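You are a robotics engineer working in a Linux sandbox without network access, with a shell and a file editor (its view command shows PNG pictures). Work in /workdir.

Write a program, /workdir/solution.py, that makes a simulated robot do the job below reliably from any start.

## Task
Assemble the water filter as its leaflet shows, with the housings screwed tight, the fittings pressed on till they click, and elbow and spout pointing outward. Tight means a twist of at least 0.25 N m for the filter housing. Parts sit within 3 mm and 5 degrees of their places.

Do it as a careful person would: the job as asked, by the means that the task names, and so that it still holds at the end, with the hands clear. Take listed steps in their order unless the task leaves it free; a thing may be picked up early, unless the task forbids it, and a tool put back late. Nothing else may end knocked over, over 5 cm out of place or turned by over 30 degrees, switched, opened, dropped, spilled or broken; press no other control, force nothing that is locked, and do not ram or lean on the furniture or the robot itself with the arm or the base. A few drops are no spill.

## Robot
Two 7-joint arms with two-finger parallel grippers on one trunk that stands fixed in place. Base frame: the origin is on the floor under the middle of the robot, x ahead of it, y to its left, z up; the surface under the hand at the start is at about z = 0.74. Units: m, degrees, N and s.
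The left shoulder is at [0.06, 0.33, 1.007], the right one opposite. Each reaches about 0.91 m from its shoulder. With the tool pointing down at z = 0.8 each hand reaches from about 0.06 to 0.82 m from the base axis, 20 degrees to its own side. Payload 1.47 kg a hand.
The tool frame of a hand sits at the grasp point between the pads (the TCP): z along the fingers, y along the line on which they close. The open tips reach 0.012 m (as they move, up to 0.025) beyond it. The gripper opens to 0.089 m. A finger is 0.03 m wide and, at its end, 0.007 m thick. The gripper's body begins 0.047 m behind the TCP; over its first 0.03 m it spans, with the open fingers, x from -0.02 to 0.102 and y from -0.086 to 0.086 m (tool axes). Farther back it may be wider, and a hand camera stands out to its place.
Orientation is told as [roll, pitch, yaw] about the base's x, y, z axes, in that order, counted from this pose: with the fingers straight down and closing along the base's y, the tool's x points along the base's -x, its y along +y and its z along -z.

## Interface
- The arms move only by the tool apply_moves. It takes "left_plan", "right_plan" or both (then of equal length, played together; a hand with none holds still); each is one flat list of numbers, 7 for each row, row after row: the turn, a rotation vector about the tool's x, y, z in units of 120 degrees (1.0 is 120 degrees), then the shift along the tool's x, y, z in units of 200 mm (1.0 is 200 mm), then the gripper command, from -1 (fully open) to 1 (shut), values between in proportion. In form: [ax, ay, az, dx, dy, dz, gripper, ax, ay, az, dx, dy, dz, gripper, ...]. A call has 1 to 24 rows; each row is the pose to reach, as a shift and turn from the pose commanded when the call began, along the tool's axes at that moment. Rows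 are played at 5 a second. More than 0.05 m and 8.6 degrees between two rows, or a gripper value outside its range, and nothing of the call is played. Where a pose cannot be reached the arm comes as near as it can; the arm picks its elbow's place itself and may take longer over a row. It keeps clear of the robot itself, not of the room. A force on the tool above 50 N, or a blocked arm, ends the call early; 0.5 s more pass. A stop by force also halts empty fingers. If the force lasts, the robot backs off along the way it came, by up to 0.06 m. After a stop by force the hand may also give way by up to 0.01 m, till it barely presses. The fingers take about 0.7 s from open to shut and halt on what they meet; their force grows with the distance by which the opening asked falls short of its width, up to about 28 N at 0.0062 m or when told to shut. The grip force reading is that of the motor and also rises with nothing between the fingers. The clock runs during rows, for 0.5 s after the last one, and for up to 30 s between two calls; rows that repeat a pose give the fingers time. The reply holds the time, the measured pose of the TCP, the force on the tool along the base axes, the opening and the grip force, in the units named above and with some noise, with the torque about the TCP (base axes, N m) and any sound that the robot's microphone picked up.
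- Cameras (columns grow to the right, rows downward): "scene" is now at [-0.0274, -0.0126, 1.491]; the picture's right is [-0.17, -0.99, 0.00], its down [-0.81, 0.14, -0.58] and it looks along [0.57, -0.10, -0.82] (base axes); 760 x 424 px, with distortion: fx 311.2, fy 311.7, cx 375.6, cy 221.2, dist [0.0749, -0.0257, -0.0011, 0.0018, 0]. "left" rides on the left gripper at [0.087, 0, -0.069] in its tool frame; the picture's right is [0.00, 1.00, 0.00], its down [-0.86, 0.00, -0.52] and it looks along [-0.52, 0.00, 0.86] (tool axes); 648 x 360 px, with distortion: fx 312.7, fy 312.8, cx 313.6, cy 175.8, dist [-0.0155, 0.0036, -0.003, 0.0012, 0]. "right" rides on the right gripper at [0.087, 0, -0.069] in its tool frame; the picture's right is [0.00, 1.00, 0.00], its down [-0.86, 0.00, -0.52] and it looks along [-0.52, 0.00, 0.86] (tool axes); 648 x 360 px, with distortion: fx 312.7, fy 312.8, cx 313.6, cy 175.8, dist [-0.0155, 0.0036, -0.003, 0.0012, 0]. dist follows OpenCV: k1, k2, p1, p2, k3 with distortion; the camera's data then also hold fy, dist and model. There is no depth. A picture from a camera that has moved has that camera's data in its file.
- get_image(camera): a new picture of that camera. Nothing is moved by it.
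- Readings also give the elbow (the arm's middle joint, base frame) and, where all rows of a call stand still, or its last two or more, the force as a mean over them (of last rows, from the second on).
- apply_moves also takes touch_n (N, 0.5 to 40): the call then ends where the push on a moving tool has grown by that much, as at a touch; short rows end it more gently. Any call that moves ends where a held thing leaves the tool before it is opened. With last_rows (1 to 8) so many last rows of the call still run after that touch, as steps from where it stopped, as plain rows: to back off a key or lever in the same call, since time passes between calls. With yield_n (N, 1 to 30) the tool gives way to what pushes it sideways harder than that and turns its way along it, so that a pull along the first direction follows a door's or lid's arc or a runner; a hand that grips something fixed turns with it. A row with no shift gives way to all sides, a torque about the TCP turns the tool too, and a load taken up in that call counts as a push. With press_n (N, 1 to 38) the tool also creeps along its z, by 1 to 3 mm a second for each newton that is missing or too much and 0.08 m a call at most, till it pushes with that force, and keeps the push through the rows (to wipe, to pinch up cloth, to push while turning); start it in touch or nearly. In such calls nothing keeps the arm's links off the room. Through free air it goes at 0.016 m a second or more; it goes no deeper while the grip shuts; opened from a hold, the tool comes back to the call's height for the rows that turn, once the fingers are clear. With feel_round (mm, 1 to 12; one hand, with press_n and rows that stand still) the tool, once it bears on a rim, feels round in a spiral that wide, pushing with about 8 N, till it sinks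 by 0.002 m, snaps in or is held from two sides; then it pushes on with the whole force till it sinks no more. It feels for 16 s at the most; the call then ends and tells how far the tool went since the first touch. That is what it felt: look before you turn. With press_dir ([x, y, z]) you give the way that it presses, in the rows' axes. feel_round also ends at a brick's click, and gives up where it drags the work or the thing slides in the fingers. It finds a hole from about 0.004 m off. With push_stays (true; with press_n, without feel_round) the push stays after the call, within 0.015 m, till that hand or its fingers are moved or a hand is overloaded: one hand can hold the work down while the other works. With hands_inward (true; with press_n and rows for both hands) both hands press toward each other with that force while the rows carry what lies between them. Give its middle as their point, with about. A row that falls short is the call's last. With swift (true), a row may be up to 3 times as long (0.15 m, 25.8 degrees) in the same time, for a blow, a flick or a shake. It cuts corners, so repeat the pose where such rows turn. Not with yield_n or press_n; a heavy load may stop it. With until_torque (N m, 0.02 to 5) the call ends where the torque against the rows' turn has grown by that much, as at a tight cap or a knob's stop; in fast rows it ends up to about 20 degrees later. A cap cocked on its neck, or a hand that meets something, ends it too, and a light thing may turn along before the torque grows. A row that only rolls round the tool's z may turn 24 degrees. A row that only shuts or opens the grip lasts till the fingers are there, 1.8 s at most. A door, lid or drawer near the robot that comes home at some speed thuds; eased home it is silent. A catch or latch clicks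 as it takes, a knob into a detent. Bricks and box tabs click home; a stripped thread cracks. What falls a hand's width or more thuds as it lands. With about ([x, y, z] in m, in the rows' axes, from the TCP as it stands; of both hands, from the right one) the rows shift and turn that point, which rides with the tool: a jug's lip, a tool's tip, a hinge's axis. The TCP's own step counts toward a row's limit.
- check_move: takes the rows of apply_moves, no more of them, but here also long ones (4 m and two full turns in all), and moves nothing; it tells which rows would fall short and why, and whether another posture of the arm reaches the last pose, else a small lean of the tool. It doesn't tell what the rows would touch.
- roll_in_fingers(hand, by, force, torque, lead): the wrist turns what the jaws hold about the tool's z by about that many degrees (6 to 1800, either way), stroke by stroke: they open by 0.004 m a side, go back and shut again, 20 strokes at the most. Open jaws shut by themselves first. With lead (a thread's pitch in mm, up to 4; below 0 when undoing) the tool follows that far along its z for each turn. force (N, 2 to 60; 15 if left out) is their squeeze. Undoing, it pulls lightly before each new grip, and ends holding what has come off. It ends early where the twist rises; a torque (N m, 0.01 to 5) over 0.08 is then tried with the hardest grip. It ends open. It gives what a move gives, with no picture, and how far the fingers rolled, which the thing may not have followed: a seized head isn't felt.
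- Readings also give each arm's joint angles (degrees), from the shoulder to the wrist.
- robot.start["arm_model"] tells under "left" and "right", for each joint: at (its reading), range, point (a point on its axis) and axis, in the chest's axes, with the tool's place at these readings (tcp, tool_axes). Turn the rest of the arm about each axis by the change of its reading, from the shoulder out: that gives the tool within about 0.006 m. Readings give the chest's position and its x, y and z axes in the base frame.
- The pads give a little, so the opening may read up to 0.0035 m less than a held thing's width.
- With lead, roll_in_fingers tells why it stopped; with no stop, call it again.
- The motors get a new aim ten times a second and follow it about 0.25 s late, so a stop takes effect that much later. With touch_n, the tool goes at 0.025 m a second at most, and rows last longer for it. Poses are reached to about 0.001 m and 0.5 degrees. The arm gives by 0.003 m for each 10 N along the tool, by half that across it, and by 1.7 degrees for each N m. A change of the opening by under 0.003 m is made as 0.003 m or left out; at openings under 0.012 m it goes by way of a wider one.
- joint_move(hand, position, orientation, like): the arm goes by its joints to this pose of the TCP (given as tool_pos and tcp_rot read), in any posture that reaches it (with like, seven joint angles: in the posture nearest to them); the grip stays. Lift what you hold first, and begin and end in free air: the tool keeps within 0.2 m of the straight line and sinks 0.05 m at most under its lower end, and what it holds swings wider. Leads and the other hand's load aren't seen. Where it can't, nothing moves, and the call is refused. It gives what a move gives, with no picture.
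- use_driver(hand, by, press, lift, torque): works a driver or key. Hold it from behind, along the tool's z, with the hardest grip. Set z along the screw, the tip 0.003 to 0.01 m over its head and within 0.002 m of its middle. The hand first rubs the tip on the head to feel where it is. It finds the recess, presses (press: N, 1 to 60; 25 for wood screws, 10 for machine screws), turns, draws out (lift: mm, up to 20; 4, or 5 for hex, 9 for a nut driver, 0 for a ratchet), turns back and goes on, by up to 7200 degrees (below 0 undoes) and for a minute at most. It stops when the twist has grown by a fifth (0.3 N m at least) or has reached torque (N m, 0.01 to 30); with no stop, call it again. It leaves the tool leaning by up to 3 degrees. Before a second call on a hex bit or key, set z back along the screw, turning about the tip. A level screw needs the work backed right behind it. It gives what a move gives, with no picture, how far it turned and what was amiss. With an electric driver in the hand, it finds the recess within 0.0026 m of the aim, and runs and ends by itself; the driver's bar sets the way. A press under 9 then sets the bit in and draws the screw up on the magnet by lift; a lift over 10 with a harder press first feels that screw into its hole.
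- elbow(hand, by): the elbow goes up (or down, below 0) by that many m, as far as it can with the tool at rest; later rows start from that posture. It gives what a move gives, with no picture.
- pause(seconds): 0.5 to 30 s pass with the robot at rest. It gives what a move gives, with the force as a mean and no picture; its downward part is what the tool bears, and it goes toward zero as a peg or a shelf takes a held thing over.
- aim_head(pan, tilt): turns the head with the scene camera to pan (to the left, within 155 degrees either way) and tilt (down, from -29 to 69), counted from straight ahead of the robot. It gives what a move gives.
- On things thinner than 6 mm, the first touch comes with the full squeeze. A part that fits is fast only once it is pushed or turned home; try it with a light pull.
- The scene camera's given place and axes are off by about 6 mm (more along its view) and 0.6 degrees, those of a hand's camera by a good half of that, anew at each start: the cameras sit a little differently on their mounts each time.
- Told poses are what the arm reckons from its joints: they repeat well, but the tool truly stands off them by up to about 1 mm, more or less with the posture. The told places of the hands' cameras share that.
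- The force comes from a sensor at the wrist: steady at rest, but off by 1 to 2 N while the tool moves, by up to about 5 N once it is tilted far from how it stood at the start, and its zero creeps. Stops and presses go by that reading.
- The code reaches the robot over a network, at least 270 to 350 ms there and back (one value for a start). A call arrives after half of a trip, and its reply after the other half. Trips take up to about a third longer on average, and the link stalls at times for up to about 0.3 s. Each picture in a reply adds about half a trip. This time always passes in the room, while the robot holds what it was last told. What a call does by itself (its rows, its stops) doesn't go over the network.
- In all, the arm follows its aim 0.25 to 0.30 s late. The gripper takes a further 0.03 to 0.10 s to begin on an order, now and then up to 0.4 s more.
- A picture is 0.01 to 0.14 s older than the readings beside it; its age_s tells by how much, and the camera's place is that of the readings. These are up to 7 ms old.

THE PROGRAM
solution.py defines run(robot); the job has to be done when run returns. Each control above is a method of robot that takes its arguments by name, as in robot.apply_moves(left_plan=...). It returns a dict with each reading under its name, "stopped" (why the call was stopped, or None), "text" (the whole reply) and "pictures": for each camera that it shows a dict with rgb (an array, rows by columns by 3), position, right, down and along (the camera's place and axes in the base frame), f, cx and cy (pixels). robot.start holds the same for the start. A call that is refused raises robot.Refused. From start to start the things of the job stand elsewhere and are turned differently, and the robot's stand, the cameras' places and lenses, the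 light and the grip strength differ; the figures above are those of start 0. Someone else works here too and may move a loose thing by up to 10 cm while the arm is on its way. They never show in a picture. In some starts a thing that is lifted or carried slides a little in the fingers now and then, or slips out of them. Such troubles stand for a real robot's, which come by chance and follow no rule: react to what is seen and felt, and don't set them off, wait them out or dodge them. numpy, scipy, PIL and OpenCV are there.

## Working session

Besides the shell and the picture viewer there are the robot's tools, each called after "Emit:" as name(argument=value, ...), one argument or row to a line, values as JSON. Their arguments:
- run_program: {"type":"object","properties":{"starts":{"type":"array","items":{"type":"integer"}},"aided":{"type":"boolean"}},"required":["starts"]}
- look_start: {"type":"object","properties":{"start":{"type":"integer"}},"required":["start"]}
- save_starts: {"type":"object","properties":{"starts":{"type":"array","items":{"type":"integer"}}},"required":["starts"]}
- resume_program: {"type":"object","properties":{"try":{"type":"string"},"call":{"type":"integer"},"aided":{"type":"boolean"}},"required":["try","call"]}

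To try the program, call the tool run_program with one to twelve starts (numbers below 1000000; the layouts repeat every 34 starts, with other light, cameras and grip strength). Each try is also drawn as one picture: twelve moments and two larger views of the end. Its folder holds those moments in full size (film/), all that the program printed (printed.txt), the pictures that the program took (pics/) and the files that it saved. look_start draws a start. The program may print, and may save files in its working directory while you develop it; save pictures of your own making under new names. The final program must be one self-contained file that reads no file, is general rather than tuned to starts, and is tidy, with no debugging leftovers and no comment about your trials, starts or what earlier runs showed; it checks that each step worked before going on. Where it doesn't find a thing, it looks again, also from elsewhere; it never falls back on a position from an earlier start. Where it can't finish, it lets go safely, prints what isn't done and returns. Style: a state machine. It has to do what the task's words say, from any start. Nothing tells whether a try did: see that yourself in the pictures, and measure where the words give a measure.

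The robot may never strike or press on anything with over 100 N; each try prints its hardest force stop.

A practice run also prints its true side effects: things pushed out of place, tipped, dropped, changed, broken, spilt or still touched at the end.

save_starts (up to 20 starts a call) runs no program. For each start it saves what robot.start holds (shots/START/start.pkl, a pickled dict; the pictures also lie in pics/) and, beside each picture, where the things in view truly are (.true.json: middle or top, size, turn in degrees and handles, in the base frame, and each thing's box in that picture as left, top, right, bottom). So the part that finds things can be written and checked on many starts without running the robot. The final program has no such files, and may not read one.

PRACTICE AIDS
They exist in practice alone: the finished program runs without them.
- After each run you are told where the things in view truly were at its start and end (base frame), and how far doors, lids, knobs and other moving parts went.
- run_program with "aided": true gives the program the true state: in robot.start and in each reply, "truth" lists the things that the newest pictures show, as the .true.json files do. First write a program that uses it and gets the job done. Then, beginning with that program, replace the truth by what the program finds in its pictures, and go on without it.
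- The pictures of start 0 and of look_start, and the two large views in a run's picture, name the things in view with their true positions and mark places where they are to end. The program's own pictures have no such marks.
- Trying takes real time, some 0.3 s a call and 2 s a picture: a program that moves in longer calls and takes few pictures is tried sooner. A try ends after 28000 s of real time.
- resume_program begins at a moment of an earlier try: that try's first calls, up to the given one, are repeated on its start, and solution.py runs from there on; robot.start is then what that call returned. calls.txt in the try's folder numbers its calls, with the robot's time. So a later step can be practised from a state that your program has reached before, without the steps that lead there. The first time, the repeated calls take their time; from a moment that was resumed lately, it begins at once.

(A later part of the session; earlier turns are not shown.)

```bash
cd /workdir; sed -n 330,520p src/80_job.py; cat dev/wrap.py; cat dev/build.sh
```

```text
                arm.push_down(force, 10)
        if not arm.clicked:
            arm.unload(self.idle_force)
            if arm.feel(raised(arm.pose, 6), 5):
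                raise Mishap(f"the {self.task.body.kind} did not click on")
        self.secured.add(self.task.body)
        return self.release

    def release(self):
        """Lets go and draws back."""
        arm, task = self.arm, self.task
        arm.unload(self.idle_force)
        self.scene.held, task.body.pose = None, task.goal
        task.body.freedom = FLAT if abs(task.goal[2, 2]) > 0.99 else FREE
        if task.step:
            self.note_seated(task.step, task.body)
        arm.set_opening(round(max(task.plan.grasp.width, arm.width) + LET_GO))
        self.way_out = backed(arm.pose, HOVER)
        arm.move(self.way_out)
        return self.check

    def tamp(self):
        """Frees a ring that is caught on its collar.  One finger presses its high side onto the
        rim and wipes it off; then both go down beside the collar."""
        arm, task = self.task.arm, self.task
        arm.set_opening(TAMP_OPENING)
        self.travel(arm, task.plan.place.joints)
        on_base, self.way_out, self.views = inverse(self.scene.base.pose) @ task.plan.place.tool, arm.pose, []
        tool = self.see_base(arm.look(), task.step) @ on_base
        start = tool @ shift(y=TAMP_DRAG * np.sign(tool[:3, 1] @ task.body.pose[:3, 2]))
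        arm.move(raised(start, 28))
        arm.feel(raised(start, 9), 2.5, 1.6)
        arm.follow(blend(arm.pose, raised(tool, arm.pose[2, 3] - tool[2, 3] - 0.5), np.linspace(0, 1, 7)[1:]))
        arm.feel(tool, 9, 1.6)
        arm.move(raised(tool, HOVER))
        self.note_seated(task.step, task.body)
        return self.check

    def check(self):
        """Looks whether the part has stayed where it was put.  A ring often catches on its collar."""
        task, view = self.task, self.arm.look()
        self.way_out = None
        if task.step:
            self.see_base(view, task.step, task.body)
        body, goal, centre = task.body, task.body.pose, task.body.centre
        if task.step and body.kind == "ring":
            seen = self.scene.confirm(body, view, FREE / 2, RING_CAUGHT)
        else:
            seen = self.scene.confirm(body, view, FREE if task.step else body.freedom * (1, 1, 0.25, 0.3, 0.3, 1))
        stayed = norm(body.centre - centre) < 4 and angle_between(body.pose[:3, 2], goal[:3, 2]) < 8
        if seen and not stayed and body.kind == "ring":
            self.scene.unmount(body)
        elif body not in self.secured and not (seen and stayed):
            self.lose(body)
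            raise Mishap(f"the {body.kind} is not seen where it was put")
        elif task.step:
            self.note_seated(task.step, body)
        return self.decide

    # ---- Screwing a housing tight

    def straddle(self):
        """Brings the open fingers down on both sides of a housing's band."""
        step = next(filter(self.is_seated, self.open_steps()))
        housing, self.views = self.seated[step], []
        strokes, arm = min(((Planner(self.scene, arm).best_strokes(housing), arm) for arm in self.arms
                            if span(arm, housing.centre) < 860), key=lambda pair: pair[0].cost, default=(NO_MOVE, None))
        if not np.isfinite(strokes.cost):
            return self.give_up
        grip = frame(origin=-housing.pose[:3, 3]) @ strokes.tool
        arm.set_opening(SCREW_OPENING)
        self.travel(arm, arm.chain.descend(backed(strokes.tool, 40)[None], strokes.joints)[0][0])
        self.see_base(arm.look(), step)
        self.screwing = Screwing(step, frame(origin=housing.pose[:3, 3]), grip, strokes.angle)
        tool = self.screwing.foot @ grip
        self.way_out = backed(tool, 40)
        arm.move(self.way_out)
        if not arm.feel(tool, 5) and not within(arm.pose, tool, 3, 3):
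            raise Mishap("the hand met something on its way to the housing")
        return self.stroke

    def seize(self):
        """Shuts the fingers on the housing's band."""
        self.screwing.strokes += 1
        self.arm.set_opening(0)
        trouble = ("is not between the fingers" if abs(self.arm.width - 56) > 3.5 else
                   "turns without getting tight" if self.screwing.turned > 2400 or self.screwing.strokes > 100 else None)
        if trouble:
            self.arm.set_opening(SCREW_OPENING)
            self.lose(self.seated[self.screwing.step])
            raise Mishap(f"the housing {trouble}")

    def wind(self, angles, **options):
        """Turns the gripped housing clockwise down its thread.  False if it was stopped."""
        arm, screwing, before = self.arm, self.screwing, self.arm.pose
        room = max(0, screwing.foot[2, 3] - TABLE - screwing.step.seat[2, 3] + THREAD_DEPTH)
        way = shift(z=-np.minimum(THREAD_PITCH * angles / 360, room)) @ turn(Z, -angles)
        unhindered = arm.follow(screwing.foot @ way @ inverse(screwing.foot) @ before, **options)
        motion = arm.pose @ inverse(before)
        angle = 90 - heading(motion @ turn(Z, 90))
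        band = point_of(motion @ screwing.foot, (0, 0, 105))
        screwing.foot = shift(*band[:2], screwing.foot[2, 3] - min(THREAD_PITCH * angle / 360, room))
        screwing.turned += angle
        return unhindered

    def turn_back(self):
        """Opens the fingers and takes them round to the start of a stroke."""
        arm, screwing = self.arm, self.screwing
        arm.set_opening(SCREW_OPENING)
        angle = 90 - heading(arm.pose @ inverse(screwing.grip) @ turn(Z, 90))
        arm.follow(screwing.foot @ turn(Z, np.linspace(-angle, 0, 2 + int(abs(angle) / 8))[1:]) @ screwing.grip)

    def stroke(self):
        """Turns the housing by one stroke of the wrist, or until it resists."""
        self.seize()
        unhindered = self.wind(np.arange(7.5, self.screwing.stroke + 1, 7.5), until_torque=SNUG)
        self.turn_back()
        return self.stroke if unhindered else self.tighten

    def tighten(self):
        """Turns the housing on in small steps, and reads the twist after each with the hand at rest."""
        arm, screwing, twists = self.arm, self.screwing, [0.0]
        arm.rest()
        idle = arm.twist_about(screwing.foot[:3, 3])
        self.seize()
        while twists[-1] < TIGHT and len(twists) < 16:
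            self.wind(np.full(2, 2.0))
            twists.append(arm.twist_about(screwing.foot[:3, 3]) - idle)
        if max(twists) > TIGHT_ENOUGH and twists[-1] > SNUG:
            return self.withdraw
        self.turn_back()
        return self.tighten if twists[-1] > SNUG else self.stroke

    def withdraw(self):
        """Lets go of a tight housing and notes where the base has come to stand."""
        arm, step = self.arm, self.screwing.step
        self.secured.add(self.seated[step])
        self.note_seated(step, self.seated[step], THREAD_DEPTH)
        arm.set_opening(SCREW_OPENING)
        self.way_out = backed(arm.pose, 40)
        arm.move(self.way_out)
        self.see_base(arm.look(), step)
        return self.decide

    # ---- Trouble, and the end

    def recover(self):
        """Gets the hand into free air after a mishap, and notes if it has lost its part."""
        arm, held = self.arm, self.scene and self.scene.held
        arm.rest(1.5)
        if held and arm.width < EMPTY_WIDTH:
            self.scene.held, held.pose = None, arm.pose @ self.in_hand
            self.lose(held)
            self.scene.hints[held.kind] = [np.r_[held.centre[:2], TABLE + 30]]
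        elif not held and arm.opening == 0 and arm.width > EMPTY_WIDTH:
            arm.set_opening(min(FULL_OPENING, round(arm.width + LET_GO)))
        if self.way_out is not None:
            way_out, self.way_out = self.way_out, None
            arm.move(way_out)
        return self.decide if self.scene else self.survey

    def lay_down(self):
        """Lowers the held part gently just where it is, and lets go."""
        arm, held = self.task.arm, self.scene.held
        arm.feel(raised(arm.pose, TABLE - arm.pose[2, 3]), 4)
        arm.set_opening(min(FULL_OPENING, round(arm.width + LET_GO)))
        self.scene.held, held.pose, self.way_out = None, arm.pose @ self.in_hand, backed(arm.pose, HOVER)
        self.lose(held)
        arm.move(self.way_out)
        return self.decide

    def give_up(self):
        return self.lay_down if self.scene.held else self.finish

    def finish(self):
        """Takes both hands clear of the work."""
        for arm in (self.arm, self.arm.other):
            if np.abs(arm.joints - arm.parked).max() > 25:
                self.travel(arm, arm.parked)

    def report(self):
        undone = [f"{step.kind} (stage {step.stage})" for step in STEPS if not self.is_done(step)]
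        print("Not done: " + ", ".join(undone) if undone else "The filter is assembled.")


def run(robot):
    job = Job(robot)
    job.run(job.survey)


# ======== development wrapper (not part of the final program) ========
import pickle, time, io, os, sys, traceback, base64, zlib
np.set_printoptions(precision=1, suppress=True, linewidth=200)
DEV = dict(calls=0, t=0.0, log=[], snaps=[], pics=0, truth=None, notes=[])
T0 = time.time()
class Spy:
    def __init__(s, robot): s.r = robot; s.start = robot.start; s.Refused = robot.Refused; s.note('start', {}, robot.start)
    def note(s, n, kw, r):
        DEV['t'] = r.get('time_s', DEV['t'])
        if r.get('truth') is not None and n == 'get_image': DEV['truth'] = r['truth']
        q = dict(r)
        if q.get('pictures'): q['pictures'] = {k: dict(p, rgb=cv2.imencode('.png', np.ascontiguousarray(p['rgb']), [cv2.IMWRITE_PNG_COMPRESSION, 1])[1]) for k, p in q['pictures'].items() if k != 'scene'}
        DEV['log'].append((n, kw, q))
        extra = [l[:150] for l in r.get('text', '').split('\n') if n not in ('get_image', 'start') and not l.startswith(('left_', 'right_', 'chest', 'head', 'time', 'left joints', 'right joints', 'stops so', 'truth', 'hardest'))]
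        if extra: print('     !', DEV['calls'], n, {k: v for k, v in kw.items() if 'plan' not in k and k not in ('like', 'position', 'orientation', 'press_dir')}, [e.split('; the commanded')[0] for e in extra])
    def __getattr__(s, n):
        f = getattr(s.r, n)
        def g(**kw):
            try: r = f(**kw)
            except s.Refused as e:
                DEV['log'].append((n, kw, str(e))); print('     ! REFUSED', n, e); raise
            DEV['calls'] += 1; s.note(n, kw, r); return r
        return g
class _P(pickle.Pickler):
    def persistent_id(s, o):
        if isinstance(o, Spy): return ('robot',)
        if isinstance(o, View): return ('view', o.number, o.side, o.opening, o.camera, o.nudge)
        if isinstance(o, Step): return ('step', STEPS.index(o))
        if isinstance(o, Body): return None
        if isinstance(o, np.ndarray) and o.size > 200:
            for k, v in SKINS.items():
                if o is v: return ('skin', k)
            if o.shape == (360, 648): return ('none',)
        if isinstance(o, list):
            for k, v in SHAPES.items():
                if o is v: return ('shape', k)
        if isinstance(o, type) and o.__module__ == Job.__module__ and o.__name__ in globals(): return ('class', o.__name__)
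def snap(job):
    b = io.BytesIO(); _P(b, 2).dump(job); return b.getvalue()
def unsnap(data, robot, log=None):
    class U(pickle.Unpickler):
        def persistent_load(s, p):
            if p[0] == 'robot': return robot
            if p[0] == 'view': return ('VIEW',) + tuple(p[1:])
            if p[0] == 'step': return STEPS[p[1]]
            if p[0] == 'skin': return SKINS[p[1]]
            if p[0] == 'shape': return SHAPES[p[1]]
            if p[0] == 'class': return globals()[p[1]]
    job = U(io.BytesIO(data)).load()
    pics = job.lenses
    for arm in job.arms: arm.camera.maps = Camera(dict(pics[arm.side], rgb=np.zeros((360, 648, 3), np.uint8))).maps
    views, job.views = job.views, []
    if log is not None:
        for _, number, side, opening, camera, *nudge in views:
            p = dict(log[number][2]['pictures'][side]); p['rgb'] = cv2.imdecode(p['rgb'], 1)
            v = View(camera, p, opening); v.number, v.side, v.nudge = number, side, (nudge or [np.eye(4)])[0]
            if camera.wood is not None: v.weigh_colours()
            job.views.append(v)
    return job
def _patch(owner, name):
    def deco(w):
        old = getattr(owner, name) if owner else globals()[name]
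        @functools.wraps(old)
        def new(*a, **k): return w(old, *a, **k)
        setattr(owner, name, new) if owner else globals().__setitem__(name, new)
    return deco
@_patch(Arm, 'look')
def _(old, arm):
    v = old(arm); v.number, v.side = len(DEV['log']) - 1, arm.side; return v
def _state(name):
    @_patch(Job, name)
    def _(old, job):
        DEV['snaps'].append((name, DEV['calls'], len(DEV['log']), snap(job))); t = time.process_time()
        a, k = job.arm, job.task
        if name in ('reach', 'carry') and (name == 'reach' or k.plan.pick is None):
            print('== %s %s %s cost %.1f lean %s/%.0f w%.0f at %s tilt %.0f' % (k.arm.side, k.body.kind, 'step %d' % STEPS.index(k.step) if k.step else 'ASIDE %s tilt %.0f' % (k.goal[:3, 3], tilt(k.goal)), k.plan.cost,
                  '%.0f' % (180 - tilt(k.plan.pick.tool)) if k.plan.pick else '-', 180 - tilt(k.plan.place.tool), k.plan.grasp.width, k.body.centre, tilt(k.body.pose)))
        extra = ''
        if name == 'decide' and job.scene.all_of('base') and job.open_steps() and job.open_steps()[0].stage > globals().get('LAST_STAGE', 9): return job.finish
        if name == 'decide' and (DEV['t'] > globals().get('CAP', 2600) or time.time() - T0 > globals().get('REAL_CAP', 3300)): DEV['notes'].append('CAP'); return job.finish
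        if name == 'decide' and 'ON_DECIDE' in globals(): ON_DECIDE(job)
        if name == 'withdraw': extra = 'turned %.0f' % job.screwing.turned; DEV['notes'].append('T%.0f/%.2f' % (job.screwing.turned, a.torque[2]))
        if name in ('lay_down', 'give_up'): DEV['notes'].append(name)
        if name in ('press', 'release'): extra = 'height %.1f F %s' % (job.height(), a.force - job.idle_force)
        if name in ('carry', 'release'): extra += ' w %.1f' % a.width
        if name in ('hunt', 'give_up'): extra = 'missing %s' % job.scene.missing()
        print('%6.0f s call %d snap %d %s %s' % (DEV['t'], DEV['calls'], len(DEV['snaps']) - 1, name, extra))
        try: return old(job)
        finally:
            if time.process_time() - t > 6: print('     cpu %.0f s' % (time.process_time() - t))
for _n in 'survey hunt decide replan reach grasp carry align insert press release tamp check straddle stroke tighten withdraw recover lay_down give_up finish'.split(): _state(_n)
LAST = dict(support=0, match=0)
@_patch(None, 'fit_edges')
def _(old, body, *a, **k):
    before, c = body.pose, body.centre; s = old(body, *a, **k); LAST.setdefault('all', []).append(s); LAST.update(support=s, before=before, after=body.pose, shift=body.centre - c); return s
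@_patch(None, 'sighting')
def _(old, *a, **k):
    o = old(*a, **k); LAST['match'] = o.match; return o
def _true(body):
    names = {'base': 'base', 'knob': 'knob', 'gauge': 'gauge'}
    c = [t for t in DEV['truth'] or [] if body.kind in t['name'] and 'centre' in t and not (body.kind != 'plug' and 'plug' in t['name'])]
    if not c: return ''
    t = min(c, key=lambda t: norm(1000 * np.array(t['centre']) - body.centre))
    return 'truth-est %s tilt %s/%.0f' % (1000 * np.array(t['centre']) - body.centre, t['tilt'], tilt(body.pose))
@_patch(Scene, 'confirm')
def _(old, scene, body, view, *a):
    LAST['all'] = []; before, c = body.pose, body.centre; r = old(scene, body, view, *a)
    print('     confirm', body.kind, r, 'sup %.2f match %.2f' % (max(LAST['all']), LAST['match']), body.centre - c, rotation_vector(body.pose @ inverse(before)), _true(body)); return r
@_patch(Scene, 'sight_base')
def _(old, scene, view, seat, *but):
    LAST['support'] = -1; r = old(scene, view, seat, *but)
    if LAST['support'] < 0: print('     base not in view'); return r
    print('     base sup %.2f' % LAST['support'], ((LAST['after'] - LAST['before']) @ seat)[:3, 3], np.round(rotation_vector(LAST['after'] @ inverse(LAST['before'])), 2).tolist(), _true(scene.base)); return r
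@_patch(Scene, 'sight_held')
def _(old, scene, view, tool, in_hand):
    LAST['all'] = []; r = old(scene, view, tool, in_hand); m = scene.held.middle
    print('     held sup', ' '.join('%.2f' % x for x in LAST['all']), 'SLID' if r[1] else '', *(['NONE'] if r[0] is None else [point_of(r[0], m) - point_of(in_hand, m), rotation_vector(r[0] @ inverse(in_hand)), _true(scene.held.at(tool @ r[0]))]), 'log', view.number); return r
@_patch(Scene, 'find')
def _(old, scene, kind, views):
    r = old(scene, kind, views)
    if not r or DEV['snaps'][-1][0] != 'survey': print('     find', kind, r, scene.bodies[-1].centre if r else np.ravel(scene.hints[kind]).astype(int), 'sup %.2f match %.2f' % (LAST['support'], LAST['match']), _true(scene.bodies[-1]) if r else '')
    return r
@_patch(Arm, 'follow')
def _(old, arm, poses, **o):
    p = arm.pose; r = old(arm, poses, **o)
    if 'until_torque' in o or 'press_n' in o or DEV['snaps'][-1][0] == 'tighten': print('     %s' % {k: v for k, v in o.items() if k != 'press_dir'}, 'turned %.0f' % (90 - heading(arm.pose @ inverse(p) @ turn(Z, 90))), 'moved', arm.pose[:3, 3] - p[:3, 3], 'F', arm.force, 'Tz %.2f' % arm.torque[2], 'w %.1f' % arm.width)
    return r
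@_patch(Planner, 'route')
def _(old, planner, goal, spheres, room, loaded):
    r = old(planner, goal, spheres, room, loaded)
    if r is None or len(r) > 1: print('     route room', room, None if r is None else len(r))
    return r
SEATS = {'sealing ring': [(x, 32, 778) for x in (-87, 0, 87)], 'sediment cartridge': [(-87, 32, 826)], 'carbon cartridge': [(0, 32, 826)], 'resin cartridge': [(87, 32, 826)],
         'cartridge plug': [(x, 32, 879) for x in (-87, 0, 87)], 'filter housing': [(x, 32, 843) for x in (-87, 0, 87)], 'pressure gauge': [(-40, -50, 793)], 'flow knob': [(35, -50, 788)], 'inlet elbow': [(-117, -50, 792)]}
def verdict(truth):
    base = [t for t in truth or [] if t['name'] == 'filter base']
    if not base: return 'no truth'
    B = shift(*(1000 * np.array(base[0]['centre'][:2])), 0) @ turn(Z, base[0]['yaw']); out = []
    for name, seats in SEATS.items():
        P = [(point_of(inverse(B), 1000 * np.array(t['centre'])), t) for t in truth if t['name'] == name]
        for s in seats:
            d, t = min(((norm(p - s), t) for p, t in P), key=lambda x: x[0], default=(999, None))
            if d > 2.6 or min(t['tilt'], 180 - t['tilt']) > 3: out.append('%s %.0f' % (name.split()[0 if 'cartridge' in name[4:] else 1], d))
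            elif 'elbow' in name: out.append('(elbow yaw %.0f)' % wrapped(t['yaw'] - base[0]['yaw'] - 180))
    return ' '.join(out)
def run(robot):
    t0 = time.time(); spy = Spy(robot); real_out, sys.stdout = sys.stdout, open('trace.txt', 'w', buffering=1); end = ''
    try:
        if 'RESUME' in globals():
            name, data = RESUME; job = unsnap(zlib.decompress(base64.b64decode(data)), spy); DEV['calls'] = RESUME_CALL
            for arm in job.arms:
                if arm.side + '_tcp_rot' in robot.start: arm.read(robot.start)
        else:
            name, job = 'survey', Job(spy)
            job.lenses = {k: {a: b for a, b in p.items() if a != 'rgb'} for k, p in robot.start['pictures'].items()}
            for v, a in zip(job.views, job.arms): v.number, v.side = 0, a.side
        if 'TWEAK' in globals(): TWEAK(job)
        job.run(getattr(job, name))
        if robot.start.get('truth') is not None and 'LAST_STAGE' not in globals():
            end = verdict(robot.get_image(camera='scene').get('truth'))
    except Exception: traceback.print_exc(file=sys.stdout); end = 'CRASH ' + traceback.format_exc()[-300:]
    finally:
        print('VERDICT', end, DEV['notes']); sys.stdout.close(); sys.stdout = real_out; lines = open('trace.txt').read().split('\n')
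        pickle.dump(DEV, open('dev.pkl', 'wb'))
        print('%d mishaps;' % sum(l.startswith('While') for l in lines), [l[:40] for l in lines if l.startswith(('Not done', 'The filter'))], end, 'real %.0f s, sim %.0f s' % (time.time() - t0, DEV['t']))
#!/bin/bash
# build.sh [final | extra files...]
cd /workdir
if [ "$1" = final ]; then cat src/[0-9]*.py > solution.py; else cat src/[0-9]*.py dev/wrap.py "$@" > solution.py; fi
python -c "compile(open('solution.py').read(),'solution.py','exec')" && wc -l solution.py
```

```bash
cd /workdir; sed -n 86,116p src/50_sight.py; cat dev/lg.py; cat dev/ed.py; cat dev/t3.py; cat dev/t3.sh
```

```text
            else:
                odds = self.likeness(colour) - np.maximum(self.background(), self.view.likeliest - 2.5)
            odds = np.clip(odds / 2.5, np.where(self.cover, -0.2, -0.5 if colour == "paper" else -1), 1)
            odds = cv2.GaussianBlur(np.where(self.blind, 0, odds).astype(np.float32), (0, 0), 0.8)
            odds[[0, -1]], odds[:, [0, -1]] = 0, 0
            self.maps[colour] = odds
        return self.maps[colour]


def probes(body, count):
    """Points spread over the outside of a body, by colour."""
    spread = {}
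    for solid in (solid for solid in body.solids if solid.half[0] * max(solid.half) > 25):
        points = skin(solid, body.reach / 14)
        spread.setdefault(solid.colour, []).append(points[body.gap(moved(body.pose, points)) > -0.05])
    spread = {colour: np.vstack(points) for colour, points in spread.items()}
    total = sum(np.sqrt(len(points)) for points in spread.values())
    return {colour: points[np.random.default_rng(0).permutation(len(points))[:int(count * np.sqrt(len(points)) / total)]]
            for colour, points in spread.items()}


def region_score(points, poses, evidence):
    """For each pose, the mean evidence under the probe points, summed over the views."""
    score = np.zeros(len(poses))
    for colour, local in points.items():
        placed = moved(poses, local).astype(np.float32)
        for item in evidence:
            score += item.view.look_up(item.of(colour), item.view.project(placed)).sum(1)
    return score / sum(map(len, points.values()))


# helpers to look into a run's dev.pkl
exec(open('/workdir/dev/load.py').read())
_w=open('/workdir/dev/wrap.py').read()
exec(_w[:_w.index('def _patch')])
class FakeRobot:
    class Refused(Exception): pass
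    def __init__(s,start): s.start=start
def rundir(r): return sorted(glob.glob('/workdir/runs/*%s*'%r))[-1]
def getrun(r): return pickle.load(open(rundir(r)+'/dev.pkl','rb'))
def callmap(D):
    out=[];c=0
    for i,(n,kw,q) in enumerate(D['log']):
        if isinstance(q,dict) and n!='start': c+=1
        out.append(c)
    return out
def show(D,a,b,side=None):
    last="right"
    cm=callmap(D)
    for i,(n,kw,q) in enumerate(D['log']):
        if a<=cm[i]<=b:
            if not isinstance(q,dict): print(cm[i],n,'REFUSED',q); continue
            s=side or kw.get('hand') or kw.get('camera') or ('left' if 'left_plan' in kw else 'right' if 'right_plan' in kw else last); last=s
            if n=='get_image': print(cm[i],'image log',i); continue
            rows=np.reshape(kw[s+'_plan'],(-1,7)) if s+'_plan' in kw else None
            print(cm[i],n[:5],'%.0fs'%q['time_s'],s[0],'' if rows is None else '%dr d%s g%.2f'%(len(rows),rows[-1,3:6]*200,rows[-1,6]),{k:v for k,v in kw.items() if k in('touch_n','press_n','until_torque')} or '',np.array(q[s+'_tool_pos'])*1000,np.array(q[s+'_tcp_rot']),'F',np.array(q[s+'_contact_force']),'w%.1f gf%.0f'%(1000*q[s+'_grip_width'],q[s+'_grasp_force']),(q.get('stopped') or '')[-30:])
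def pic(D,i):
    p=list(D['log'][i][2]['pictures'].values())[0]; return cv2.imdecode(p['rgb'],1)
def picat(D,c):
    cm=callmap(D); return [i for i in range(len(cm)) if cm[i]>=c and D['log'][i][0]=='get_image'][0]
def job_at(D,k,views=False):
    return unsnap(D['snaps'][k][3],FakeRobot(D['log'][0][2]),D['log'] if views else None)
def view_at(D,job,i):
    side,p=list(D['log'][i][2]['pictures'].items())[0]; p=dict(p,rgb=cv2.imdecode(p['rgb'],1)); arm=[a for a in job.arms if a.side==side][0]
    q=D['log'][i-1][2]; v=View(arm.camera,p,1000*q[side+'_grip_width']); v.weigh_colours(); return v
def sub(path, old, new, count=1):
    path='/workdir/'+path if not path.startswith('/') else path
    s=open(path).read()
    assert s.count(old)>=1, (path, old[:60])
    assert count!=1 or s.count(old)==1, (path, old[:60], s.count(old))
    open(path,'w').write(s.replace(old,new))
def between(path,a,b,new):
    path='/workdir/'+path if not path.startswith('/') else path
    s=open(path).read(); i=s.index(a); j=s.index(b,i) if b else len(s)
    open(path,'w').write(s[:i]+new+s[j:])
# offline feasibility on the surveyed layouts
exec(open('/workdir/dev/load.py').read())
class FakeRobot:
    def __init__(s,start): s.start=start
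def load(f):
    s=pickle.load(open(f,'rb'))['start']; d=pickle.load(open(f[:-4]+'_found.pkl','rb'))
    sc=Scene(d['table']); sc.bodies=[Body(k,p,freedom=fr) for k,p,fr in d['bodies']]
    if sc.missing():
        R=pickle.load(open(f[:-4]+'_ref.pkl','rb'))['bodies'] if os.path.exists(f[:-4]+'_ref.pkl') else []
        for k,p,fr in R:
            b=Body(k,p,freedom=fr)
            if k in sc.missing() and all(norm(o.centre-b.centre)>25 for o in sc.all_of(k)): sc.bodies.append(b)
        for b in truth_bodies(s['truth']):
            if b.kind in sc.missing() and all(norm(o.centre-b.centre)>25 for o in sc.all_of(b.kind)):
                if b.kind=='elbow': b.pose=frame(origin=b.centre)@turn(Z,b.t['yaw']+180)@turn(X,90)@frame(origin=-b.middle)
                sc.bodies.append(b)
        if sc.missing(): print('still missing',sc.missing())
    arms=[Arm(FakeRobot(s),k) for k in ('left','right')]; arms[0].other,arms[1].other=arms[::-1]
    for a in arms: a.joints=a.parked
    return sc,arms
def diag(sc,arms,F,st):
    seat=F.seat(st); print('  DIAG',st.kind,'seat',seat[:3,3],[int(span(a,seat[:3,3])) for a in arms])
    G=grasps_of(st.kind)
    for a in arms:
        P=Planner(sc,a); d={}
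        for g in G[::2][::max(1,len(G)//300)]:
            m=P.best_place(None,g,F.seat_goals(st),a.joints)
            if np.isfinite(m.cost): k=(int(g.width),int(round(180-tilt(m.tool)))); d[k]=min(d.get(k,99),float(round(m.cost,1)))
        print('     place',a.side,d)
    for b in sc.loose():
      if b.kind==st.kind:
        print('    body',b.centre,'tilt %.0f'%tilt(b.pose),'covered',F.is_covered(b),[int(span(a,b.centre)) for a in arms],'near',[(o.kind,int(o.gap(b.centre))) for o in sc.bodies if o is not b and o.gap(b.centre)<70])
        sp=np.eye(4)[None] if b.kind in SIDED else turn(Z,np.degrees(np.arctan2(b.pose[2,1],b.pose[2,0]))+np.arange(0,360,30))
        GG=G[::max(1,len(G)//400)|1]; T=(b.pose@sp)[None]@np.array([g.tool for g in GG])[:,None]; I=np.argwhere((T[...,2,2]<-0.4)&(np.abs(T[...,2,1])<0.55))
        for a in arms:
            c,j=Planner(sc,a).rate_picks(b,T[I[:,0],I[:,1]],np.array([GG[i].width for i in I[:,0]]),np.array([GG[i].opening for i in I[:,0]])); d={}
            for (i,_),cc in zip(I,c):
                if np.isfinite(cc): k=(int(GG[i].width),int(round(180-tilt(GG[i].tool)))); d[k]=min(d.get(k,99),float(round(cc,1)))
            print('      pick',a.side,d)
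def dry(sc,arms):
    F=Foreman(sc,arms); out=[]; todo=list(STEPS)
    def go(a,q,load=None):
        if np.abs(a.other.joints-a.other.parked).max()>25 and q is not a.parked: go(a.other,a.other.parked)
        sp=hand_balls(40) if load is None else np.vstack([hand_balls(40),load])
        for room in (35,20,8):
            r=Planner(sc,a).route(q,sp,room,load is not None)
            if r is not None: break
        if r is None: out.append('NOROUTE'); pickle.dump((sc.table,[(b.kind,b.pose) for b in sc.without()],a.side,a.joints,q,sp,load is not None),open('/tmp/noroute%d.pkl'%np.random.randint(1000),'wb'))
        elif room<35: out.append('room%d'%room)
        elif len(r)>1: out.append('+'*(len(r)-1))
        a.joints=q
    while todo:
        t=time.time()
        st=max([s for s in todo if s.stage==todo[0].stage],key=lambda s:min(span(a,F.seat(s)[:3,3]) for a in arms))
        k=F.task_for(st)
        if not k:
            if os.environ.get('DIAG'): diag(sc,arms,F,st)
            out.append(st.kind[:4]+':XXX'); todo.remove(st); b=[b for b in sc.loose() if b.kind==st.kind][0]; sc.mount(b,st.seat); continue
        p=k.plan; txt='%s%s:%s%.1f/%d/%d'%('' if k.step else '>>',k.body.kind[:4],k.arm.side[0],p.cost,180-tilt(p.pick.tool),180-tilt(p.place.tool))
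        dt=time.time()-t
        go(k.arm,p.pick.joints); k.arm.joints=k.arm.chain.descend(raised(p.pick.tool,LIFT)[None],p.pick.joints)[0][0]
        sc.held=k.body; go(k.arm,p.place.joints,load_balls(k.body.kind,inverse(p.grasp.tool))); sc.held=None
        k.arm.joints=k.arm.chain.descend(backed(p.place.tool,HOVER)[None],p.place.joints)[0][0]
        k.body.pose=k.goal
        if k.step:
            sc.mount(k.body,st.seat); todo.remove(st)
            if st.kind=='housing':
                s=min((Planner(sc,a).best_strokes(k.body) for a in arms),key=lambda s:s.cost)
                txt+='[%.1f/%d/%d]'%(s.cost,180-tilt(s.tool),s.angle) if s.angle else '[XXX]'
        else: txt+='^%d'%tilt(k.goal)
        out.append(txt+('(%.0fs)'%dt if dt>4 else ''))
    return out
if __name__=='__main__' and sys.argv[0].endswith('t3.py'):
  for f in surveys()[int(sys.argv[1])::2]:
    if len(sys.argv)>2 and str(sid(f)) not in sys.argv[2:]: continue
    sc,arms=load(f); t0=time.time()
    print(sid(f),' '.join(dry(sc,arms)),'%.0fs'%(time.time()-t0),flush=True)
#!/bin/bash
cd /workdir; export OMP_NUM_THREADS=1 OPENBLAS_NUM_THREADS=1
python dev/t3.py 0 "$@" > /tmp/t3a.txt 2>&1 & python dev/t3.py 1 "$@" > /tmp/t3b.txt 2>&1; wait
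cat /tmp/t3a.txt /tmp/t3b.txt > /tmp/t3.txt
```

```bash
cd /workdir; cat dev/load.py; ls dev; ls runs | tail -40
```

```text
import glob,pickle,time,os,sys
import numpy as np
np.set_printoptions(precision=1,suppress=True,linewidth=170)
for _f in sorted(glob.glob('/workdir/src/[0-9]*.py')): exec(compile(open(_f).read(),_f,'exec'))
KIND={'filter base':'base','sealing ring':'ring','sediment cartridge':'sediment','carbon cartridge':'carbon','resin cartridge':'resin','cartridge plug':'plug','filter housing':'housing','inlet elbow':'elbow','pressure gauge':'gauge','flow knob':'knob','filter spout':'spout'}
def surveys(): return sorted(glob.glob('/workdir/runs/*/survey.pkl'),key=sid)
def sid(f): return int(f.split('start')[1].split('/')[0])
def raw_survey(f):
    d=pickle.load(open(f,'rb')); s=d['start']
    cams={k:Camera(s['pictures'][k]) for k in ('left','right')}
    views=[View(cams[k],s['pictures'][k],1000*s[k+'_grip_width']) for k in cams]
    views+=[View(cams[k],p['pictures'][k],1000*r[k+'_grip_width']) for k,r,p in d['views']]
    return s,cams,views
def prep(f):
    s,cams,views=raw_survey(f); c=f[:-4]+'_cal2.pkl'
    if not os.path.exists(c):
        for cam in cams.values(): place_mount(cam,[v for v in views if v.camera is cam])
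        reconcile(views,list(cams.values())); pickle.dump(({k:v.mount for k,v in cams.items()},[v.nudge for v in views]),open(c,'wb'))
    M,N=pickle.load(open(c,'rb'))
    for k in cams: cams[k].mount=M[k]; find_wood(cams[k],[v for v in views if v.camera is cams[k]])
    for v,n in zip(views,N): v.nudge=n; v.weigh_colours()
    return s,cams,views
def truth_bodies(truth):
    out=[]
    for t in truth:
        k=KIND.get(t['name'])
        if not k: continue
        b=Body(k,np.eye(4)); R=turn(Z,t['yaw'])@turn(Y,t['tilt'] if t['tilt']>8 else 0)
        b.pose=frame(origin=1000*np.array(t['centre']))@R@frame(origin=-b.middle); b.t=t; out.append(b)
    return out
def save_img(imgs,cols,name='/workdir/view/a.png',scale=1):
    imgs=[cv2.resize(np.ascontiguousarray(i),None,fx=scale,fy=scale,interpolation=cv2.INTER_AREA if scale<1 else cv2.INTER_LINEAR) if scale!=1 else i for i in imgs]
    h=max(i.shape[0] for i in imgs); w=max(i.shape[1] for i in imgs); rows=-(-len(imgs)//cols); M=np.zeros((rows*h,cols*w,3),np.uint8)
    for n,i in enumerate(imgs):
        if i.ndim==2: i=np.dstack([i]*3)
        M[n//cols*h:n//cols*h+i.shape[0],n%cols*w:n%cols*w+i.shape[1]]=np.clip(i,0,255)
    cv2.imwrite(name,M[:,:,::-1])
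def draw(view,bodies,img=None,sc=1):
    img=cv2.resize(view.rgb,None,fx=sc,fy=sc,interpolation=cv2.INTER_CUBIC) if img is None else img
    for b in bodies:
        eye=point_of(inverse(b.pose),view.eye)
        P=moved(b.pose,np.vstack([outline(s,eye,3)[0] for s in b.solids]))
        keep=~b.hides(view.eye,P)&~view.fingers.hides(view.eye,P)
        for u in (view.project(P[keep])+0.5)*sc-0.5:
            if abs(u).max()<5000: cv2.circle(img,(int(round(u[0])),int(round(u[1]))),1 if sc>2 else 0,(255,0,255),-1)
    return img
def crops(views,centre,reach,bodies=(),n=6,size=160):
    c=[]
    for v in views:
        u=v.project(centre[None])[0]
        if v.shows(u,5) and not v.fingers.hides(v.eye,centre[None])[0]: c.append((norm(centre-v.eye),v,u))
    out=[]
    for d,v,u in sorted(c,key=lambda c:c[0])[:n]:
        k=size/(2.4*reach*312/d); M=np.array([[k,0,size/2-k*u[0]],[0,k,size/2-k*u[1]]])
        im=cv2.warpAffine(v.rgb,M,(size,size),flags=cv2.INTER_CUBIC)
        for b in bodies:
            eye=point_of(inverse(b.pose),v.eye); P=moved(b.pose,np.vstack([outline(s,eye,b.reach/7)[0] for s in b.solids])); P=P[~b.hides(v.eye,P)]
            for w in v.project(P)*k+M[:,2]:
                if abs(w).max()<5000: cv2.circle(im,(int(round(w[0])),int(round(w[1]))),1,(255,0,255),-1)
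        out.append(im)
    return out+[np.zeros((size,size,3),np.uint8)]*(n-len(out))
ba.py
ba2.py
build.sh
cam.py
colours.pkl
colours.py
dump.py
e1.py
e10.py
e11.py
e2.py
e3.py
e4.py
e5.py
e6.py
e7.py
e8.py
e9.py
ed.py
eng0.py
kin.py
lg.py
lib0.py
lib1.py
lib2.py
load.py
m1.py
m2.py
m3.py
m4.py
mk.sh
mont.py
ortho.py
ref.py
shapefit.py
sheet.py
src_v1
src_v2
src_v3
survey_prog.py
t1.py
t1.sh
t2.py
t3.py
t3.sh
t4.py
t4.sh
tosurvey.py
truth.py
vs.pkl
vs0.pkl
wrap.py
017_start31
018_start31
019_start31
019_start65
019_start99
020_start46
020_start47
020_start48
021_start49
021_start50
021_start51
021_start52
021_start53
021_start54
021_start55
021_start56
021_start57
021_start58
021_start59
021_start60
022_start61
022_start62
022_start63
022_start64
022_start65
022_start66
022_start67
022_start69
023_start68
023_start69
023_start70
023_start71
023_start72
023_start73
023_start74
023_start75
023_start76
023_start77
023_start78
023_start79
```

```bash
cd /workdir; cp -r src dev/src_v4; for s in 69 71 77; do echo "=== $s"; grep -n "== .* spout" runs/023_start$s/trace.txt | head; done; awk '/== .* spout/{f=1} f' runs/023_start71/trace.txt | cut -c1-220 | head -70
```

```text
=== 69
458:== right spout step 15 cost 1.6 lean 15/15 w12 at [ 566.3 -390.5  836.2] tilt 0
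482:== right spout step 15 cost 2.3 lean -/12 w12 at [642.   93.1 883.9] tilt 1
=== 71
480:== right spout step 15 cost 0.9 lean 0/0 w12 at [ 490.4 -334.4  836.2] tilt 0
501:== right spout step 15 cost 0.0 lean -/0 w12 at [352.9 106.8 882.9] tilt 0
=== 77
396:== right spout step 15 cost 1.2 lean 1/0 w12 at [ 593.  -327.2  836.2] tilt 1
415:== right spout step 15 cost 0.0 lean -/0 w12 at [ 572.7 -137.1  883.3] tilt 0
== right spout step 15 cost 0.9 lean 0/0 w12 at [ 490.4 -334.4  836.2] tilt 0
  1487 s call 691 snap 198 reach 
     confirm spout True sup 0.54 match 0.60 [0.2 0.4 0. ] [0.1 0.2 1.1] 
  1506 s call 696 snap 199 grasp 
  1517 s call 700 snap 200 carry  w 12.0
     route room 35 3
  1525 s call 703 snap 201 align 
     held sup 0.63 0.68  [ 0.2 -0.2  0.2] [-0.1  0.2 -0. ]  log 707
     base sup 0.63 [-0.2  0.3 -1.6] [0.02, 0.24, -0.06] truth-est [ 0.9 -0.1  0. ] tilt 0/0
     held sup 0.63 0.64  [ 0.4 -0.3  0.3] [-0.1  0.3 -0. ]  log 710
     base sup 0.64 [-0.7  0.4 -1.6] [0.04, 0.25, -0.0] truth-est [ 1.  -0.3  0. ] tilt 0/0
     held sup 0.64 0.68  [ 0.4 -0.1  0.4] [-0.2  0.4 -0. ]  log 714
     base sup 0.68 [-1.1  0.2 -2.1] [0.13, 0.23, 0.02] truth-est [ 1.3 -0.4  0. ] tilt 0/0
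  1539 s call 714 snap 202 insert 
     ! 715 apply_moves {'touch_n': 4} ['stopped in row 5 (right hand): the force on the tool changed by as much as was asked']
     ! 716 apply_moves {'press_n': 10, 'feel_round': 4} ['the right tool went since the first touch: [-0.0009, 0.004, -0.0115]', 'stopped in row 4 (right hand): it sank and bears again, or is held from two sides']
     {'press_n': 10, 'feel_round': 4} turned -0 moved [ -0.8   4.4 -11.4] F [-1.2 -0.6  6.3] Tz 0.00 w 12.0
While in 'insert': the spout stops 7 mm over its place
  1550 s call 716 snap 203 recover 
  1554 s call 718 snap 204 decide 
  1554 s call 718 snap 205 replan 
== right spout step 15 cost 0.0 lean -/0 w12 at [352.9 106.8 882.9] tilt 0
  1554 s call 718 snap 206 carry  w 12.0
  1555 s call 719 snap 207 align 
     held sup 0.62 0.64  [ 0.2 -0.1  0.2] [-0.2  0.2  0. ]  log 723
     base sup 0.64 [-0.4  0.1 -1.8] [0.08, 0.23, -0.05] truth-est [ 1.2 -0.2  0. ] tilt 0/0
     held sup 0.62 0.66  [-0. -0. -0.] [-0.2  0.3 -0. ]  log 727
     base sup 0.68 [-0.7 -0.  -2.1] [0.15, 0.21, 0.03] truth-est [ 1.1 -0.2  0. ] tilt 0/0
  1565 s call 727 snap 208 insert 
     ! 728 apply_moves {'touch_n': 4} ['stopped in row 5 (right hand): the force on the tool changed by as much as was asked']
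     ! 729 apply_moves {'press_n': 10, 'feel_round': 4} ['the right tool went since the first touch: [0.0008, -0.0035, -0.0123]', 'stopped in row 4 (right hand): it sank and bears again, or is held from two sides']
     {'press_n': 10, 'feel_round': 4} turned -0 moved [  1.   -2.9 -12.3] F [-1.4  0.1  6.5] Tz 0.03 w 12.0
While in 'insert': the spout stops 6 mm over its place
  1582 s call 729 snap 209 recover 
  1586 s call 731 snap 210 decide 
  1586 s call 731 snap 211 replan 
  1586 s call 731 snap 212 lay_down 
     ! 732 apply_moves {'touch_n': 4} ['stopped in row 7 (right hand): the force on the tool changed by as much as was asked']
     ! 733 apply_moves {} ['heard: thud, thud']
  1592 s call 734 snap 213 decide 
  1592 s call 734 snap 214 hunt missing ['spout']
Traceback (most recent call last):
  File "solution.py", line 2540, in run
    job.run(getattr(job, name))
    ~~~~~~~^^^^^^^^^^^^^^^^^^^^
  File "solution.py", line 1916, in run
    state = state()
  File "solution.py", line 2446, in new
    def new(*a, **k): return w(old, *a, **k)
                             ~^^^^^^^^^^^^^^
  File "solution.py", line 2470, in _
    try: return old(job)
                ~~~^^^^^
  File "solution.py", line 2024, in hunt
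    self.scene.take_stock(self.views)
    ~~~~~~~~~~~~~~~~~~~~~^^^^^^^^^^^^
  File "solution.py", line 1151, in take_stock
    if not self.find(kind, views):
           ~~~~~~~~~^^^^^^^^^^^^^
  File "solution.py", line 2446, in new
    def new(*a, **k): return w(old, *a, **k)
                             ~^^^^^^^^^^^^^^
  File "solution.py", line 2502, in _
    r = old(scene, kind, views)
  File "solution.py", line 1137, in find
    for found in self.sightings(kind, views):
                 ~~~~~~~~~~~~~~^^^^^^^^^^^^^
  File "solution.py", line 1118, in sightings
    yield search_holder(self.all_of("spout board")[0], evidence, known)
          ~~~~~~~~~~~~~^^^^^^^^^^^^^^^^^^^^^^^^^^^^^^^^^^^^^^^^^^^^^^^^
```

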